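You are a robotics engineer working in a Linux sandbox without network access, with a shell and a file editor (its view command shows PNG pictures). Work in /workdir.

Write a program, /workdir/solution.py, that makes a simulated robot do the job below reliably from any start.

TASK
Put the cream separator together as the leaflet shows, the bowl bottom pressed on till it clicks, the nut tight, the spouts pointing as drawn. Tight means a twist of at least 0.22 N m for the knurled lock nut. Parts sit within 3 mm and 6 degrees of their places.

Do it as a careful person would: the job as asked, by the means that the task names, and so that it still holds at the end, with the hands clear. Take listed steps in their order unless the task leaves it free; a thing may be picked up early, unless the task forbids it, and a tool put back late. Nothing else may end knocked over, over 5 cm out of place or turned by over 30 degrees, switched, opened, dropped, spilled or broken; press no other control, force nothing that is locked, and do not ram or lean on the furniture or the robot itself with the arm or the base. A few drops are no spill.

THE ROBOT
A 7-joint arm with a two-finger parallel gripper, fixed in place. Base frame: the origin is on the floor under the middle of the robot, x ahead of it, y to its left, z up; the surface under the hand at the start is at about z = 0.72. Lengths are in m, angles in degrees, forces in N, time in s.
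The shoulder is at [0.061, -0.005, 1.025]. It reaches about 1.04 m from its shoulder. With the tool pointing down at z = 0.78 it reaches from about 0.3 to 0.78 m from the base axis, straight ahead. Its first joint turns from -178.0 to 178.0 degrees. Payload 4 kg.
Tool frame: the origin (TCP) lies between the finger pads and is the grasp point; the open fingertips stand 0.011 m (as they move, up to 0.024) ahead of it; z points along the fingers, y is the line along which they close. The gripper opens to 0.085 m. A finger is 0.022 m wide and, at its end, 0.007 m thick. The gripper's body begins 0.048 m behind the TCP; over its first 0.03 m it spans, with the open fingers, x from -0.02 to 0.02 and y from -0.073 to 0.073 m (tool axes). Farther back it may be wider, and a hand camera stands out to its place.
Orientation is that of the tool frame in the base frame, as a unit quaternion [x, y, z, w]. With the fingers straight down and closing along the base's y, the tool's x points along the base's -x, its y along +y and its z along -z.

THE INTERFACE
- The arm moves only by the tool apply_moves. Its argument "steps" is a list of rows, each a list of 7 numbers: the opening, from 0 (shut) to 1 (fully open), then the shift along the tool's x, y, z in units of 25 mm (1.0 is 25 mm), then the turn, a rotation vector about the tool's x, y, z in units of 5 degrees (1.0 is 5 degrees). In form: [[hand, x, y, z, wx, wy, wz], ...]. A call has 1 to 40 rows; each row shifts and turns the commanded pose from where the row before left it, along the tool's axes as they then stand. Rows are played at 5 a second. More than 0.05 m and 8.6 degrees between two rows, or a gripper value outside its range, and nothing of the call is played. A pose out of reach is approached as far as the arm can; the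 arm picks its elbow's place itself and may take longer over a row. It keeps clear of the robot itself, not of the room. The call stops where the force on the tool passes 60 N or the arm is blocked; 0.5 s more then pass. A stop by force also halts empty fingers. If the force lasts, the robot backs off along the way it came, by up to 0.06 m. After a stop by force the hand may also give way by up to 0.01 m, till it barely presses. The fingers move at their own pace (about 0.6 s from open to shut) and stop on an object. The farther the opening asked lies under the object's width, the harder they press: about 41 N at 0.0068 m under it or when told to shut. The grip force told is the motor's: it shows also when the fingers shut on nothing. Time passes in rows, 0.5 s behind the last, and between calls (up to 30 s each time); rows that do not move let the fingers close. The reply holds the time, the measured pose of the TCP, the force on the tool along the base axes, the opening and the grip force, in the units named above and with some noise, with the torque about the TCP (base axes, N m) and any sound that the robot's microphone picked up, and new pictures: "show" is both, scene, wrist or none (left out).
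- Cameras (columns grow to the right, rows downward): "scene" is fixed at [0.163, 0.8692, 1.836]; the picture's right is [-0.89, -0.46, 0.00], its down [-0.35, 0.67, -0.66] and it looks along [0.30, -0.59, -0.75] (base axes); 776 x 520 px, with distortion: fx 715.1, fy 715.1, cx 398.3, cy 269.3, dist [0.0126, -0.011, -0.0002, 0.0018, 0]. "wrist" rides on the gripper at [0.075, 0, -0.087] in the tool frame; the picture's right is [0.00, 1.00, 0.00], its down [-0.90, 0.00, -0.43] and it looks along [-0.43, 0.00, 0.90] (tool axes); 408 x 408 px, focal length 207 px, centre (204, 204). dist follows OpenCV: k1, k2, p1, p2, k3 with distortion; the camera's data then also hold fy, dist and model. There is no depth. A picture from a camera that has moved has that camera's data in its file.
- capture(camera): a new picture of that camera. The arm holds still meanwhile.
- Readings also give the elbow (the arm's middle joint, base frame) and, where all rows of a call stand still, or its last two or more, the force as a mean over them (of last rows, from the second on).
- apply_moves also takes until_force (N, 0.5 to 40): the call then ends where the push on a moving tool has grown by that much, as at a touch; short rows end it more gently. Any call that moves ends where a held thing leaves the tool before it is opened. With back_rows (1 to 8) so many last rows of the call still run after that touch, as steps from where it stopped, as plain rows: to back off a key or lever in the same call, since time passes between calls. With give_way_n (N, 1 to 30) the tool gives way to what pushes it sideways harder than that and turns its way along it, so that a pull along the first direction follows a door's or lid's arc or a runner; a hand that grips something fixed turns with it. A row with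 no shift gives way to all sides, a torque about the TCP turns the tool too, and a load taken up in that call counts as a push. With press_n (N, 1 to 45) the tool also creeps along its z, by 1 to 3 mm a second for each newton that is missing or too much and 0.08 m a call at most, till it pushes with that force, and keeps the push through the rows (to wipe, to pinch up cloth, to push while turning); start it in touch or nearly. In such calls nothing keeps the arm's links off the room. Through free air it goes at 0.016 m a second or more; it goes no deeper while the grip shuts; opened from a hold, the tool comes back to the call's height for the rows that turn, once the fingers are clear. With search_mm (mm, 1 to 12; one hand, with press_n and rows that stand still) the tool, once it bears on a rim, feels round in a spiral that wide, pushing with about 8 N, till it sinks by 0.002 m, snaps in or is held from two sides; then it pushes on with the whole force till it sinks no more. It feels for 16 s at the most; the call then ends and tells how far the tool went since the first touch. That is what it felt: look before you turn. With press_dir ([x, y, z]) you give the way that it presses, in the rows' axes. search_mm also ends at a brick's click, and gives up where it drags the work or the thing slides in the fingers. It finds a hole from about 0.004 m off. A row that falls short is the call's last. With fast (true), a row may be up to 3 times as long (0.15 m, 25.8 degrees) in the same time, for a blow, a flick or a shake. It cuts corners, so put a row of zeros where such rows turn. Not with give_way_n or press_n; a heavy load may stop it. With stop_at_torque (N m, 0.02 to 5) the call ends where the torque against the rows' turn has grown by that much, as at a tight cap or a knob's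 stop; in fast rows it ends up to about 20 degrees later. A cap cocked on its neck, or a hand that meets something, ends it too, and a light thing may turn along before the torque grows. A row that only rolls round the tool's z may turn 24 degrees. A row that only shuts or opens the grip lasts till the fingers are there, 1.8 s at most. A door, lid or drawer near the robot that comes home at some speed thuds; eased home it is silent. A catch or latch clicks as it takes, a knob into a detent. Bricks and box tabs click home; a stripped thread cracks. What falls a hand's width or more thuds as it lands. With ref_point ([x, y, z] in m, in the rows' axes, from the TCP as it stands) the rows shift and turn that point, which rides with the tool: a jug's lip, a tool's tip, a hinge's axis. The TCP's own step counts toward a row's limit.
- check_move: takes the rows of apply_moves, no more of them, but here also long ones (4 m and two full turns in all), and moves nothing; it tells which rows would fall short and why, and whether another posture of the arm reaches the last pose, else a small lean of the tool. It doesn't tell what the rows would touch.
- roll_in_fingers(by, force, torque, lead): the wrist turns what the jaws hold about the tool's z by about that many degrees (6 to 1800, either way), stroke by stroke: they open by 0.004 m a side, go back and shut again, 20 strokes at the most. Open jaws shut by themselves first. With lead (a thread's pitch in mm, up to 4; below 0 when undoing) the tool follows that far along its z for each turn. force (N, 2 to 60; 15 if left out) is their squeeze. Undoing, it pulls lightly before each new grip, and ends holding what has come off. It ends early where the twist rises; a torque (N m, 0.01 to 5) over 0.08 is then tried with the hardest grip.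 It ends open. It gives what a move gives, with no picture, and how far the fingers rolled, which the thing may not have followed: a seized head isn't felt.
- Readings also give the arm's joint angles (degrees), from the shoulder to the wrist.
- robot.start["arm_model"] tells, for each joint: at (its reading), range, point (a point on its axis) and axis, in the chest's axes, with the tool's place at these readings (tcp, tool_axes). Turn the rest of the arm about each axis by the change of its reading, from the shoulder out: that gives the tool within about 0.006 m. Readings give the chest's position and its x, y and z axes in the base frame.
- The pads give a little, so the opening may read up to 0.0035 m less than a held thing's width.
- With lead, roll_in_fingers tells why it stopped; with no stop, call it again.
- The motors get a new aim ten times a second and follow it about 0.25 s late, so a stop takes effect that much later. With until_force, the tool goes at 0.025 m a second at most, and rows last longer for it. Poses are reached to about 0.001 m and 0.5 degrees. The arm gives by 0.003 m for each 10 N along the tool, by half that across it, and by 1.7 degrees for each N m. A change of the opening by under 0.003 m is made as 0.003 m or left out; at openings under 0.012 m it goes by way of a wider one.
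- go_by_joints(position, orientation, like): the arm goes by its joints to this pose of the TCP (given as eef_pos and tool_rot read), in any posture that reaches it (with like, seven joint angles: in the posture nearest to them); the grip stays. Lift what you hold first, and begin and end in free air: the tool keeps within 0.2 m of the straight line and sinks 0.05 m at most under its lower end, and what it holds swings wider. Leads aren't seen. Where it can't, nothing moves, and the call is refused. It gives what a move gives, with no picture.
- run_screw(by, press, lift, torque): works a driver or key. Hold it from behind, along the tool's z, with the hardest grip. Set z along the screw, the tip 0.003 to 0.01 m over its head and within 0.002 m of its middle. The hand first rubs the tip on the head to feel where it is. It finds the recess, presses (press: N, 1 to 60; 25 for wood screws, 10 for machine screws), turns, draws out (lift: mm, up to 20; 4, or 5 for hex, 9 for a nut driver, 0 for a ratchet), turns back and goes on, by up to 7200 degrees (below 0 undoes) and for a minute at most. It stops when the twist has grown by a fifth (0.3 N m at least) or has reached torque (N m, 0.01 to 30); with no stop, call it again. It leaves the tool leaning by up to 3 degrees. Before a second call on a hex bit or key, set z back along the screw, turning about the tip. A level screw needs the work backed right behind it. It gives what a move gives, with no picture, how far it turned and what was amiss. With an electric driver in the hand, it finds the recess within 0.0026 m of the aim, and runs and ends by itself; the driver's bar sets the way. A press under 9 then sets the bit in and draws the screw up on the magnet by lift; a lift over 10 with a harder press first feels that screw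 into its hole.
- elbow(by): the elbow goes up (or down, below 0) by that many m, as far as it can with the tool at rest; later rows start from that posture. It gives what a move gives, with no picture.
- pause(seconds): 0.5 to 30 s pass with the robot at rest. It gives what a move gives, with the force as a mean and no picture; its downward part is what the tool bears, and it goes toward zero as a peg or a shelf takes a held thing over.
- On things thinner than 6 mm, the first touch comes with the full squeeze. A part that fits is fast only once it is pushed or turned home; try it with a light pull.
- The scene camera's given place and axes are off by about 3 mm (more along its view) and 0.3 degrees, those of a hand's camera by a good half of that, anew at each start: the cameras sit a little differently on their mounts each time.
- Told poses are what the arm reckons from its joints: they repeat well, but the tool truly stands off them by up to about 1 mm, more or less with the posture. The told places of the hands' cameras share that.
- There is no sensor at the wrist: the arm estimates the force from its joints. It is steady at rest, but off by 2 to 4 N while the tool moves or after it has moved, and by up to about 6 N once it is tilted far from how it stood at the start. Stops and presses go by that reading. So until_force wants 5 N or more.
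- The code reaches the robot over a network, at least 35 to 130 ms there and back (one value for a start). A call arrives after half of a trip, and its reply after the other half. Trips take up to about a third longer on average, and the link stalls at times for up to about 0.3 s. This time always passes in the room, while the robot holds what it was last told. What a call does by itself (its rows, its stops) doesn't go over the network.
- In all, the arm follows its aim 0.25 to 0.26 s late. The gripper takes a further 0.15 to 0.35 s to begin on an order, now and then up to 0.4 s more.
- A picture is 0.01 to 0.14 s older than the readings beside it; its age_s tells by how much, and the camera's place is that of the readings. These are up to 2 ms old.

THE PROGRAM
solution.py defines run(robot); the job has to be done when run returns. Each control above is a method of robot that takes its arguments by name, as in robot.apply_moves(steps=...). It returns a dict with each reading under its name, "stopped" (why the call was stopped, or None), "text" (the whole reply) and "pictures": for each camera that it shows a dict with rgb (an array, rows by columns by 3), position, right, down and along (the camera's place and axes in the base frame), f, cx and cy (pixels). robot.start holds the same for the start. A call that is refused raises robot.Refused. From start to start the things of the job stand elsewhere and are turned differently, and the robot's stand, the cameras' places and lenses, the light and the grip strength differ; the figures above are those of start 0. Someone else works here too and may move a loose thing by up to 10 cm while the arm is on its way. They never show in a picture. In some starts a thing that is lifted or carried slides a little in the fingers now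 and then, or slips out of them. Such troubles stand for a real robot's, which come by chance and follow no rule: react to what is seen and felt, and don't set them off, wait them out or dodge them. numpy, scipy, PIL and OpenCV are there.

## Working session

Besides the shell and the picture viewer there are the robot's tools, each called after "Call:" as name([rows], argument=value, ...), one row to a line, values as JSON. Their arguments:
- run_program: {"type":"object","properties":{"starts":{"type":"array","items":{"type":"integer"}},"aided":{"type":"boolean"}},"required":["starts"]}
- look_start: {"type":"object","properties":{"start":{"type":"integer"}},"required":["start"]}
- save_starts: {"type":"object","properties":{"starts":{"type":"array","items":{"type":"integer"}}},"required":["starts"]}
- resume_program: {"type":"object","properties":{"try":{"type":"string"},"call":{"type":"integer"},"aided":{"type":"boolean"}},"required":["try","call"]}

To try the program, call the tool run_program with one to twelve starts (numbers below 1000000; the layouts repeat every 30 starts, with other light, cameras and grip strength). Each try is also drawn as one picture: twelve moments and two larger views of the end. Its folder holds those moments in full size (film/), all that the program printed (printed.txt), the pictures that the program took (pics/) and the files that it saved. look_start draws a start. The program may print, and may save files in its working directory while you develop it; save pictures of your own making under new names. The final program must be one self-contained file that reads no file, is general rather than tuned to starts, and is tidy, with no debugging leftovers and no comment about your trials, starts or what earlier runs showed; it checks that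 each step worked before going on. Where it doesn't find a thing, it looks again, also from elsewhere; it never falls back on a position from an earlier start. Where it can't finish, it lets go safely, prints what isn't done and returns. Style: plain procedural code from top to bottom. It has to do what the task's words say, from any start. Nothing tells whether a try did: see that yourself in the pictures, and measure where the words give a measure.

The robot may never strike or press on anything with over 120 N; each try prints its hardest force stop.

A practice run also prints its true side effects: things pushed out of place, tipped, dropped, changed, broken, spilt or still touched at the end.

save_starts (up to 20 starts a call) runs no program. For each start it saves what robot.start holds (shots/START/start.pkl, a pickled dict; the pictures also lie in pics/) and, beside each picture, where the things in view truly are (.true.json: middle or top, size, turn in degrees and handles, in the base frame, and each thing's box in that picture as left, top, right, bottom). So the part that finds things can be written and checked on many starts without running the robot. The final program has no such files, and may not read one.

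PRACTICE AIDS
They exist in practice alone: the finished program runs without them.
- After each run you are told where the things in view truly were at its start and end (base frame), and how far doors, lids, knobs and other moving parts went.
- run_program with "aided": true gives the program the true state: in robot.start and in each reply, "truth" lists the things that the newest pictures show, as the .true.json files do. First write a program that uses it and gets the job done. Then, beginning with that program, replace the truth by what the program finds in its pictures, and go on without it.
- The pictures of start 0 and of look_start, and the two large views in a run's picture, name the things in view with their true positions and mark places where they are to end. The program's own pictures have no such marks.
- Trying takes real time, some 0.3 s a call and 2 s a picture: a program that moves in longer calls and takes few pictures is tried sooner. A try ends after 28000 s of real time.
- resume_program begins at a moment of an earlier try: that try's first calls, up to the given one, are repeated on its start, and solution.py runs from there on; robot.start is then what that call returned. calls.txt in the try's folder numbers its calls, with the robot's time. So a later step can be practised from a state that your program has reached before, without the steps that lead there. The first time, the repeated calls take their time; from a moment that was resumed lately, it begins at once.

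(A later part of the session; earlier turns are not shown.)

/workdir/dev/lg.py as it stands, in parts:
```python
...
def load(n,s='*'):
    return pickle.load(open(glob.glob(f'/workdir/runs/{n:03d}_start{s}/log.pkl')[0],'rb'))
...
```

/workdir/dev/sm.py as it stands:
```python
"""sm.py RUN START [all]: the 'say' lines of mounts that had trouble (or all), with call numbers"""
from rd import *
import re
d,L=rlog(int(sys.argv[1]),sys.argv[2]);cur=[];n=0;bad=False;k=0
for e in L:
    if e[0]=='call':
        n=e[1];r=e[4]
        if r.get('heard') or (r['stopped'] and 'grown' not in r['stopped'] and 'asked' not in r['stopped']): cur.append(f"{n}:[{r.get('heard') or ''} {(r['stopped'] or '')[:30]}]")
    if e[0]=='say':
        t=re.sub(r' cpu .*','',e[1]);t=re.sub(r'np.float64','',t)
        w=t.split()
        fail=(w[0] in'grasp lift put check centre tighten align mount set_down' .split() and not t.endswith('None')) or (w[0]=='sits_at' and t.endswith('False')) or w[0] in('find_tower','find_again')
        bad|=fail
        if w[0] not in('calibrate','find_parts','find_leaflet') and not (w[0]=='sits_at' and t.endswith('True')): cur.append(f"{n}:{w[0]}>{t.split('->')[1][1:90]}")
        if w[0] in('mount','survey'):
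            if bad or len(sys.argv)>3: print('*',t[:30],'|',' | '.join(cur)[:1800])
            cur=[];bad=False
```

```bash
cd /workdir/dev; cat rd.py | head -40; cat > t32.py <<'E'
from rd import *
for d in sorted(glob.glob('/workdir/runs/027_start*')+glob.glob('/workdir/runs/022_start*')):
    try: L=pickle.load(open(d+'/log.pkl','rb'))
    except Exception: continue
    out=[];ctx=None;cur=None
    for e in L:
        if e[0]=='enter' and e[1] in('check','find_again'): ctx=e[1]
        if e[0]=='enter' and e[1]=='sits_at' and e[2]=='cone disc': cur=[]
        if e[0]=='fit' and cur is not None: cur.append((round((e[6]-e[2])[2,3]*1000,1),round(float(e[7]),2),len(e[3])))
        if e[0]=='say' and e[1].startswith('sits_at cone'):
            out.append((ctx[0],cur[0][2],cur[0][:2],max(cur[1:],key=lambda c:c[1])[:2]));cur=None
    print(d[-11:],' '.join(f"{o[0]}{o[1]}:{o[2][0]}/{o[2][1]},{o[3][0]}/{o[3][1]}" for o in out))
E
python3 t32.py
```

```text
"""rd.py RUN START [from-call [to-call]]: readable log"""
import sys,json,os
from vis import *
from PIL import Image
def rlog(run,s):
    d=f'/workdir/runs/{run:03d}_start{s}';return d,pickle.load(open(d+'/log.pkl','rb'))
def tl(r): return pose(r['eef_pos'],Rotation.from_quat(r['tool_rot']).as_matrix())
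def views_of(d,L):
    fs=sorted(glob.glob(d+'/pics/*_wrist.png'));cs=[e for e in L if e[0]=='call' and e[4].get('pictures') and 'wrist' in e[4]['pictures'] and 'refused' not in (e[4]['stopped'] or '')]
    class Lazy(dict):
        def __missing__(s,n):
            i=[e[1] for e in cs].index(n);r=cs[i][4];s[n]=make_view(dict(r['pictures']['wrist'],rgb=np.array(Image.open(fs[i]).convert('RGB'))),tl(r),r['width']);s[n]['n']=n;return s[n]
    return Lazy(),{e[1]:e[4] for e in cs}
def foot(t):
    n,f=tpose(t);return n,f
if __name__=='__main__':
    d,L=rlog(int(sys.argv[1]),sys.argv[2]);a=int(sys.argv[3]) if len(sys.argv)>3 else 0;b=int(sys.argv[4]) if len(sys.argv)>4 else 9999
    n=0;P={e[1]:e[4] for e in L if e[0]=='call'}
    for e in L:
        if e[0]=='call': n=e[1]
        if not a<=n<=b: continue
        if e[0]=='call':
            r=e[4];k={x:y for x,y in e[3].items() if x not in('steps','position','orientation','like')}
            if 'show' in k: continue
            print(f"{n} {e[2][:5]} t{r['t']:.0f} {fmt(tl(r)@DOWN)} F{np.round(r['ft_force']).astype(int).tolist()} w{r['width']*1000:.1f}/{r['gripper_force']:.0f}",k or '',r['stopped'] or '',*[f'{x}={y}' for x,y in r.items() if not x.startswith(('joints allow','stopped in')) and x not in('stopped','text','t','eef_pos','tool_rot','ft_force','ft_torque','width','gripper_force','joint angles','elbow','chest position','chest axes','pictures','truth','arm_model')])
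        elif e[0]=='say': print('  #',e[1][:400])
        elif e[0]=='fit':
            tr=[(np.linalg.norm(f[:3,3]-e[6][:3,3]),f,t) for t in P[e[3][-1]].get('truth',[]) for m,f in [foot(t)] if m==e[1]] if e[3] and e[3][-1] in P else []
            s=''
            if tr: dd,f,t=min(tr,key=lambda x:x[0]);c=lambda g:apply(g,UP*PARTS[e[1]]['height']/2);s=f"err{np.round((c(e[6])-c(f))*1000,1).tolist()} z{f[2,3]*1000:.1f} tilt{t['tilt']}"
            print(f"    fit {e[1]} v{e[3]} q{e[7]:.2f} {fmt(e[6])} d{np.round((e[6]-e[2])[:3,3]*1000,1).tolist()}",s)
022_start11 c1:-0.1/0.8,-0.3/0.81 c1:0.7/0.63,1.5/0.68 c1:0.7/0.67,2.0/0.72 c1:0.5/0.71,0.9/0.71 c1:0.7/0.62,3.1/0.64 c1:0.5/0.62,1.1/0.63
022_start12 c1:-0.1/0.66,2.8/0.72 c1:0.5/0.71,1.5/0.73 c1:0.7/0.67,2.8/0.71 c1:0.9/0.54,4.1/0.68 c4:1.4/0.47,1.3/0.47 c1:0.9/0.58,3.3/0.65 c4:1.2/0.51,1.3/0.51 c1:0.5/0.51,4.3/0.56
022_start14 c1:-0.1/0.6,7.8/0.68 c4:0.3/0.63,0.3/0.64 c1:0.1/0.61,0.1/0.62 c1:0.3/0.6,0.5/0.62 c1:0.7/0.65,1.6/0.67 c1:0.8/0.6,2.9/0.66 c1:0.8/0.44,3.1/0.48
022_start15 c1:-0.1/0.75,-0.1/0.76 c1:0.2/0.77,0.5/0.78 c1:0.6/0.69,2.4/0.73 c1:0.8/0.61,2.5/0.65 c1:1.0/0.51,4.6/0.69 c4:1.4/0.56,1.1/0.56 c1:0.4/0.6,1.2/0.62
022_start16 c1:-0.6/0.76,-0.8/0.79 c1:0.2/0.68,0.4/0.72 c1:0.3/0.7,1.5/0.73 c1:0.7/0.63,2.9/0.67 c1:0.5/0.65,1.8/0.68 c1:0.7/0.6,2.5/0.63
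022_start17 c1:-0.1/0.73,-0.3/0.74 c1:0.6/0.7,1.7/0.74 c1:1.0/0.5,2.7/0.61 c4:1.3/0.59,1.3/0.6 c1:0.7/0.61,1.1/0.61 c1:0.9/0.54,1.5/0.55 c1:0.7/0.57,1.3/0.57
022_start22 c1:0.1/0.74,1.5/0.76 c1:0.7/0.59,4.5/0.74 c4:0.9/0.65,0.9/0.65 c1:1.0/0.54,3.3/0.67 c4:1.3/0.59,1.3/0.58 c1:1.1/0.45,2.9/0.72 c4:1.4/0.6,1.5/0.6 c1:0.9/0.57,1.7/0.59 c1:0.8/0.62,1.5/0.62
022_start23 c1:0.1/0.62,0.3/0.63 c1:0.6/0.56,1.8/0.62 c1:1.1/0.61,2.5/0.69 c1:1.1/0.55,2.3/0.58 c1:-0.3/0.37,4.2/0.57 c4:1.0/0.53,1.0/0.54 c1:0.9/0.49,1.8/0.5
022_start24 c1:-0.4/0.78,-0.7/0.79 c1:0.2/0.64,0.5/0.64 c1:0.6/0.71,1.0/0.71 c1:0.5/0.69,0.7/0.7 c1:0.3/0.64,0.6/0.64 c1:0.7/0.67,1.2/0.69
/022_start6 c1:-0.0/0.6,8.6/0.67 c1:0.3/0.67,1.1/0.69 c1:0.4/0.64,1.9/0.66 c1:0.7/0.59,3.2/0.63 c1:0.9/0.56,3.7/0.62 c1:0.7/0.56,1.5/0.57
/027_start0 f4:-2.1/0.54,-2.3/0.81 c1:-1.1/0.44,3.8/0.62 c4:-2.3/0.67,-2.5/0.69 c1:-1.1/0.61,-2.0/0.62 c1:-0.0/0.51,0.4/0.55 c1:-0.2/0.54,-0.2/0.54 c1:-0.5/0.6,-0.9/0.61
027_start23 c1:0.0/0.61,-0.1/0.62 c1:0.6/0.64,0.8/0.66 c1:0.2/0.49,3.6/0.71 c4:0.9/0.55,1.1/0.56 c1:0.3/0.4,4.3/0.65 c4:1.4/0.52,1.4/0.53 c1:1.0/0.46,3.9/0.62 c4:1.1/0.51,1.1/0.51 c1:0.9/0.45,4.7/0.53 c4:0.8/0.51,0.7/0.52
027_start24 c1:-0.5/0.71,7.0/0.79 c4:-0.1/0.64,-0.3/0.65 c1:0.4/0.67,0.8/0.67 c1:0.4/0.69,0.6/0.69 c1:0.2/0.63,0.3/0.63 c1:0.8/0.6,1.2/0.61 c1:0.3/0.59,0.5/0.61
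027_start25 c1:-0.1/0.8,-0.1/0.81 c1:0.3/0.77,0.6/0.78 c1:0.7/0.65,1.2/0.66 c1:0.6/0.67,1.0/0.69 c1:0.7/0.75,0.8/0.77 c1:0.5/0.72,1.0/0.74
027_start26 c1:0.3/0.6,3.8/0.6 c1:0.2/0.67,1.8/0.68 c1:0.4/0.64,0.7/0.65 c1:0.7/0.54,2.7/0.61 f4:-2.5/0.49,-2.8/0.5 c1:-0.8/0.55,-1.3/0.58
027_start27 c1:0.0/0.79,0.2/0.79 c1:0.4/0.79,0.8/0.81 c1:0.8/0.55,4.0/0.72 c4:0.9/0.62,1.0/0.63 c1:1.0/0.49,3.5/0.68 c4:1.0/0.61,1.0/0.6 c1:0.6/0.58,2.2/0.7 c4:1.1/0.61,1.2/0.61 c1:0.7/0.64,1.1/0.66
027_start28 
027_start29 
```

```bash
cd /workdir/dev; cat slips.py | head -30; python3 slips.py 19 20 21 22 27 2>&1 | cut -c1-200 | head -50; python3 sm.py 27 27 | cut -c1-1900
```

```text
"""slips.py RUNS..: each loss of a held part, with the grip it had"""
from rd import *
for run in sys.argv[1:]:
  for d in sorted(glob.glob(f'/workdir/runs/{int(run):03d}_start*')):
    try: L=pickle.load(open(d+'/log.pkl','rb'))
    except: continue
    g='';n=0;prev=None;w=None
    for e in L:
        if e[0]=='say' and e[1].startswith('plan_grip'): g=e[1].split(' cpu')[0][10:]
        if e[0]=='call':
            r=e[4]
            if (r['stopped'] and 'left the tool' in r['stopped']) or 'thud' in (r.get('heard') or ''):
                print(d[-11:],e[1],e[2][:5],g,'| w',round(prev['width']*1000,1),round(prev['gripper_force']),'z',r['eef_pos'][2],r.get('heard'),(r['stopped'] or '')[:12])
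            prev=r
        if e[0]=='say' and ('not in the hand' in e[1] or 'missed it' in e[1]) and e[1].split()[0]=='put': print(d[-11:],'  ',g,'|',e[1][:60])
/019_start8    bowl bottom -> (0.0,0.0,46.5)l0.0h-140 | put bowl bottom -> it is not in the hand cpu 0.1
/019_start8 283 go_by top disc -> (-1.3,-1.1,36.3)l10.0h40 | w 21.9 41 z 0.9237 thud the held thi
/019_start8 431 apply float chamber -> (-9.2,-52.2,39.5)l0.0h170 | w 2.7 37 z 0.8358 None stopped in r
/019_start9 462 go_by tap pin -> (0.0,0.0,102.4)l0.0h-130 | w 20.0 36 z 1.1412 thud the held thi
/019_start9 481 go_by tap pin -> (0.0,0.0,102.4)l0.0h-130 | w 85.1 0 z 0.9899 thud, thud 
/020_start4    lock nut -> w32 d1 (-4.5,-5.3,29.0)l30.0h50 | put lock nut -> it is not in the hand cpu 0.1
021_start22 395 go_by float -> w56 d6 (0.0,0.0,22.9)l10.0h70 | w 55.6 44 z 0.877 None the held thi
022_start14 30 apply bowl bottom -> w15.4 d12 (0.2,0.1,46.8)l10.0h40 | w 15.6 35 z 0.8445 None stopped in r
022_start14 400 apply float chamber -> w4 d11 (-0.0,53.0,39.5)l0.0h0 | w 4.4 35 z 0.7967 None stopped in r
022_start15    top disc -> w22 d5 (0.0,5.2,35.6)l20.0h-90 | put top disc -> the fingers missed it cpu 1.1
022_start15 313 apply lock nut -> w32 d4.5 (0.9,0.3,26.1)l10.0h-160 | w 31.7 0 z 0.8159 None stopped in r
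022_start15    lock nut -> w32 d4.5 (0.9,0.3,26.1)l10.0h-160 | put lock nut -> it is not in the hand cpu 1.7
022_start15 334 apply lock nut -> w32 d1 (-1.3,0.8,29.6)l10.0h-30 | w 32.4 27 z 0.8202 None stopped in r
022_start16 277 go_by lock nut -> w32 d-1 (-3.2,8.7,29.9)l30.0h-70 | w 31.5 56 z 0.9061 thud the held thi
022_start16 301 go_by lock nut -> w32 d4.5 (-0.0,-0.0,26.0)l0.0h40 | w 31.5 56 z 0.9084 thud the held thi
022_start23 299 apply lock nut -> w32 d1 (-2.1,-2.5,29.8)l20.0h50 | w 32.5 32 z 0.9071 thud 
022_start24 238 go_by top disc -> w22 d5 (-1.7,-1.4,36.3)l0.0h-140 | w 22.0 32 z 0.9237 None the held thi
022_start24 483 go_by float -> w56 d6 (2.1,5.8,22.2)l45.0h-110 | w 55.2 26 z 0.8607 thud the held thi
/027_start0 388 apply float chamber -> w4 d11 (-18.1,-49.8,39.5)l0.0h160 | w 4.4 38 z 0.9756 thud 
027_start23 32 apply bowl bottom -> w15.4 d12 (0.0,0.0,46.5)l0.0h-160 | w 15.5 36 z 0.9019 thud 
027_start23 438 apply float chamber -> w4 d11 (0.0,-53.0,39.5)l0.0h180 | w 4.3 36 z 0.967 thud 
027_start23 489 apply float -> w56 d6 (0.1,0.1,23.5)l20.0h-140 | w 55.2 31 z 0.9618 thud 
027_start23 575 apply tap pin -> w19 d9 (0.0,0.0,102.4)l0.0h-130 | w 19.5 34 z 1.1241 thud 
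027_start24 328 apply skim milk spout -> w4 d8 (34.1,-40.6,86.5)l0.0h-140 | w 4.0 35 z 0.9974 thud, thud 
027_start25 458 apply skim milk spout -> w4 d8 (26.5,-45.9,86.5)l0.0h-150 | w 3.6 40 z 0.9915 thud, thud 
027_start26 54 apply rubber ring -> w6 d4.5 (28.4,-0.0,22.1)l0.0h-90 | w 6.0 52 z 0.7871 None stopped in r
027_start26 208 apply cone disc -> w50 d8 (0.0,0.0,13.9)l0.0h-160 | w 48.8 42 z 0.9607 thud 
027_start26 375 apply cream spout -> w4 d9 (18.1,-49.8,37.5)l0.0h-160 | w 4.4 51 z 0.9359 thud 
027_start27 333 apply bowl hood -> w60 d8 (-0.0,-0.0,26.8)l0.0h30 | w 59.2 44 z 0.9232 thud 
027_start27 645 apply float -> w56 d6 (-0.0,-0.0,22.9)l10.0h-150 | w 55.2 44 z 0.9322 thud 
027_start27 671 go_by float -> w56 d6 (-2.4,-13.5,7.9)l90.0h80 | w 55.6 44 z 0.9491 thud the held thi
027_start27 672 apply float -> w56 d6 (-2.4,-13.5,7.9)l90.0h80 | w 47.2 0 z 0.9497 thud, thud 
027_start28 34 apply bowl bottom -> w15.4 d12 (0.0,-0.0,46.5)l0.0h180 | w 18.5 0 z 0.902 thud 
027_start29 31 apply bowl bottom -> w15.4 d12 (-0.0,-0.0,46.5)l0.0h-140 | w 15.7 36 z 0.8623 thud 
* mount bowl bottom -> None | 18:plan_grip>w15.4 d12 (0.0,0.0,46.5)l0.0h-170 | 21:plan_grip>w15.4 d12 (0.0,0.0,46.5)l0.0h-170 | 26:grasp>None | 29:lift>None | 31:dropped>(468.1,18.2,812.9)l0.4h177 | 33:put>the held thing left the tool (practice) | 44:candidates>[(0.87, '(444.5,32.9,724.8)l14.1h-1')] | 44:candidates>[(0.29, '(390.3,-86.1,776.5)l67.1h-1'), (0.28, '(390.2,-98.2,759.3)l68.4h-1'), (0.25, '(3 | 44:candidates>[(0.25, '(444.7,42.0,782.9)l152.8h7')] | 44:find_again>True | 44:plan_grip>w15.4 d12 (1.2,2.1,46.5)l0.0h60 | 47:plan_grip>w15.4 d12 (1.2,2.0,46.5)l0.0h60 | 52:grasp>None | 55:lift>None | 64:[snap ] | 65:put>None | 69:check>None | 69:mount>None
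* mount cone disc -> None | 152:plan_grip>w50 d8 (-1.2,-0.2,13.9)l0.0h-170 | 156:plan_grip>w50 d8 (-0.0,-0.0,13.9)l0.0h-150 | 161:grasp>None | 164:lift>None | 173:put>None | 176:sits_at>False | 188:check>None | 188:mount>None
* mount cone disc -> None | 188:plan_grip>w50 d8 (-0.2,-0.1,13.9)l0.0h-150 | 190:plan_grip>w50 d8 (-0.0,-0.0,13.9)l0.0h-150 | 195:grasp>None | 198:lift>None | 207:put>None | 210:sits_at>False | 222:check>None | 222:mount>None
* mount cone disc -> None | 222:plan_grip>w50 d8 (-0.1,-0.2,13.9)l0.0h-120 | 224:plan_grip>w50 d8 (-0.0,-0.0,13.9)l0.0h-120 | 229:grasp>None | 232:lift>None | 241:put>None | 244:sits_at>False | 256:check>None | 256:mount>None
* mount bowl hood -> None | 303:plan_grip>w60 d8 (-0.0,-0.0,26.8)l0.0h-170 | 307:plan_grip>w60 d8 (0.0,0.0,26.8)l0.0h-170 | 309:grasp>it is not where it was | 309:put>it is not where it was | 319:candidates>[(0.86, '(663.1,173.3,727.3)l0.1h-0'), (0.33, '(750.9,238.4,777.5)l55.1h7'), (0.28, '(828 | 319:candidates>[(0.33, '(824.8,186.4,762.9)l109.7h-4'), (0.33, '(837.7,108.6,755.3)l111.3h7'), (0.31, '( | 319:candidates>[(0.31, '(826.5,189.8,764.0)l109.2h-4'), (0.29, '(662.4,177.5,773.5)l168.6h20')] | 319:find_again>True | 319:plan_grip>w60 d8 (-0.0,-0.0,26.8)l0.0h30 | 322:plan_grip>w60 d8 (-0.0,-0.0,26.8)l0.0h30 | 327:grasp>None | 330:lift>None | 333:[thud ] | 333:dropped>(633.2,44.4,896.7)l0.3h-12 | 335:put>the held thing left the tool (practice) | 346:candidates>[(0.85, '(641.7,67.2,727.2)l0.3h-0'), (0.3, '(520.3,-99.9,743.7)l57.4h-3')] | 346:candidates>[(0.51, '(556.7,-88.6,762.9)l99.3h0'), (0.29, '(520.3,-99.4,744.5)l56.4h-6'), (0.26, '(62 | 346:candidates>[(0.5, '(556.4,-92.3,779.7)l136.3h17'), (0.28, '(641.1,68.8,775.5)l175.8h-127')] | 346:find_again>True | 346:plan_grip>w60 d8 (-0.1,0.0,26.8)l0.0h-30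 | 349:plan_grip>w60 d8 (-0.0,0.0,26.8)l0.0h-30 | 354:grasp>None | 357:lift>None | 366:put>None | 369:check>None | 369:mount>None
* mount cream spout -> None | 448:plan_grip>w4 d9 (26.5,-45.9,37.5)l0.0h-150 | 450:plan_grip>w4 d9 (26.5,-45.9,37.5)l0.0h-150 | 455:grasp>None | 458:lift>None | 460:dropped>(542.1,-323.8,867.1)l0.2h124 | 462:put>the held thing left the tool (practice) | 473:candidates>[(1.0, '(573.2,-330.3,726.8)l0.2h111')] | 473:candidates>[] | 473:find_again>True | 473:plan_grip>w4 d9 (40.6,-34.0,37.5)l0.0h-130 | 476:plan_grip>w4 d9 (40.6,-34.1,37.5)l0.0h-130 | 481:grasp>None | 484:lift>None | 493:put>None | 496:check>None | 498:turned_to_mark>('(580.1,-85.1,867.7)l0.5h180', (179.8), (0.73)) | 498:align>None | 498:mount>None
* mount float chamber -> None | 498:plan_grip>w4 d11 (18.2,49.8,39.5)l0.0h160 | 502:plan_grip>w4 d11 (18.1,49.8,39.5)l0.0h160 | 507:grasp>None | 510:lift>None | 510:put>refused: there is no clear way | 522:candidates>[(0.55, '(576.2,-89.9,870.9)l6.7h-170')] | 522:find_tower>True | 530:[ stopped in row 10: it sank and] | 532:put>None | 535:check>None | 535:plan_grip>w4 d11 (26.5,-45.9,39.5)l0.0h-150 | 537:plan_grip>w4 d11 (26.5,-45.9,39.5)l0.0h-150 | 542:grasp>None | 549:check>None | 549:plan_grip>w4 d11 (52.2,9.2,39.5)l0.0h100 | 551:plan_grip>w4 d11 (52.2,9.2,39.5)l0.0h100 | 556:grasp>None | 563:check>None | 563:plan_grip>w4 d11 (-52.2,9.2,39.5)l0.0h-100 | 565:plan_grip>w4 d11 (-52.2,9.2,39.5)l0.0h-100 | 570:grasp>None | 577:check>None | 577:plan_grip>w4 d11 (-40.6,34.1,39.5)l0.0h50 | 579:plan_grip>w4 d11 (-40.6,34.1,39.5)l0.0h50 | 584:grasp>None | 591:check>None | 591:plan_grip>w4 d11 (-40.6,-34.1,39.5)l0.0h-50 | 593:plan_grip>w4 d11 (-40.6,-34.1,39.5)l0.0h-50 | 598:grasp>None | 605:check>None | 605:align>it does not stay in line | 615:find_again>True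 | 615:plan_grip>w4 d11 (-0.0,-53.0,39.5)l0.0h180 | 618:plan_grip>w4 d11 (-0.0,-53.0,39.5)l0.0h180 | 623:grasp>None | 630:check>None | 630:align>None | 630:mount>None
* mount float -> it is not where | 630:plan_grip>w56 d1.5 (0.1,0.1,27.5)l10.0h-140 | 634:plan_grip>w56 d6 (-0.0,-0.0,22.9)l10.0h-150 | 639:grasp>None | 642:lift>None | 645:[thud ] | 645:dropped>(695.8,270.8,909.6)l0.3h173 | 647:put>the held thing left the tool (practice) | 658:candidates>[(0.3, '(734.5,142.5,736.4)l21.1h2'), (0.27, '(735.1,149.2,742.5)l62.5h4')] | 658:candidates>[(0.52, '(729.5,132.8,747.6)l95.4h-10'), (0.43, '(729.4,133.4,748.5)l95.8h-4'), (0.27, '( | 658:candidates>[(0.52, '(729.5,133.3,748.4)l95.8h-6')] | 658:find_again>True | 658:plan_grip>w56 d6 (-4.7,-12.9,7.6)l90.0h70 | 661:plan_grip>w56 d6 (-2.4,-13.5,7.9)l90.0h80 | 666:grasp>None | 669:lift>None | 669:plan_setting_down>(18.4, '(480.7,-335.5,737.4)l20.0h-100') | 671:[thud the held thing left the tool; ] | 671:set_down>the held thing left the tool; the commanded pose is now the measured one | 671:put>the held thing left the tool; the commanded pose is now the measured one | 672:[thud, thud ] | 684:candidates>[(0.26, '(668.4,-142.5,745.7)l68.7h-1')] | 684:candidates>[(0.32, '(641.4,-141.0,756.9)l112.0h-7'), (0.29, '(841.6,-172.4,752.0)l104.0h-0'), (0.28, | 684:candidates>[(0.28, '(664.7,-174.7,757.3)l109.0h-0'), (0.26, '(646.1,-145.8,770.4)l118.2h-3')] | 700:candidates>[] | 700:candidates>[(0.35, '(347.0,-121.1,782.2)l110.1h179'), (0.33, '(343.1,-43.5,771.1)l107.9h-179'), (0.3 | 700:candidates>[(0.42, '(790.1,99.6,783.6)l114.3h173'), (0.36, '(801.2,130.5,753.3)l115.5h-171'), (0.3,  | 709:candidates>[(0.27, '(734.9,125.6,750.8)l68.8h-0'), (0.26, '(734.4,169.9,745.3)l72.3h0')] | 709:candidates>[(0.33, '(642.2,-35.7,748.3)l120.3h-13'), (0.31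, '(657.9,-37.9,777.5)l118.1h-0'), (0.26,  | 709:candidates>[] | 717:candidates>[] | 717:candidates>[(0.34, '(328.7,-197.9,747.1)l96.7h-0'), (0.31, '(328.9,-218.3,747.6)l96.9h2'), (0.28, '( | 717:c
```

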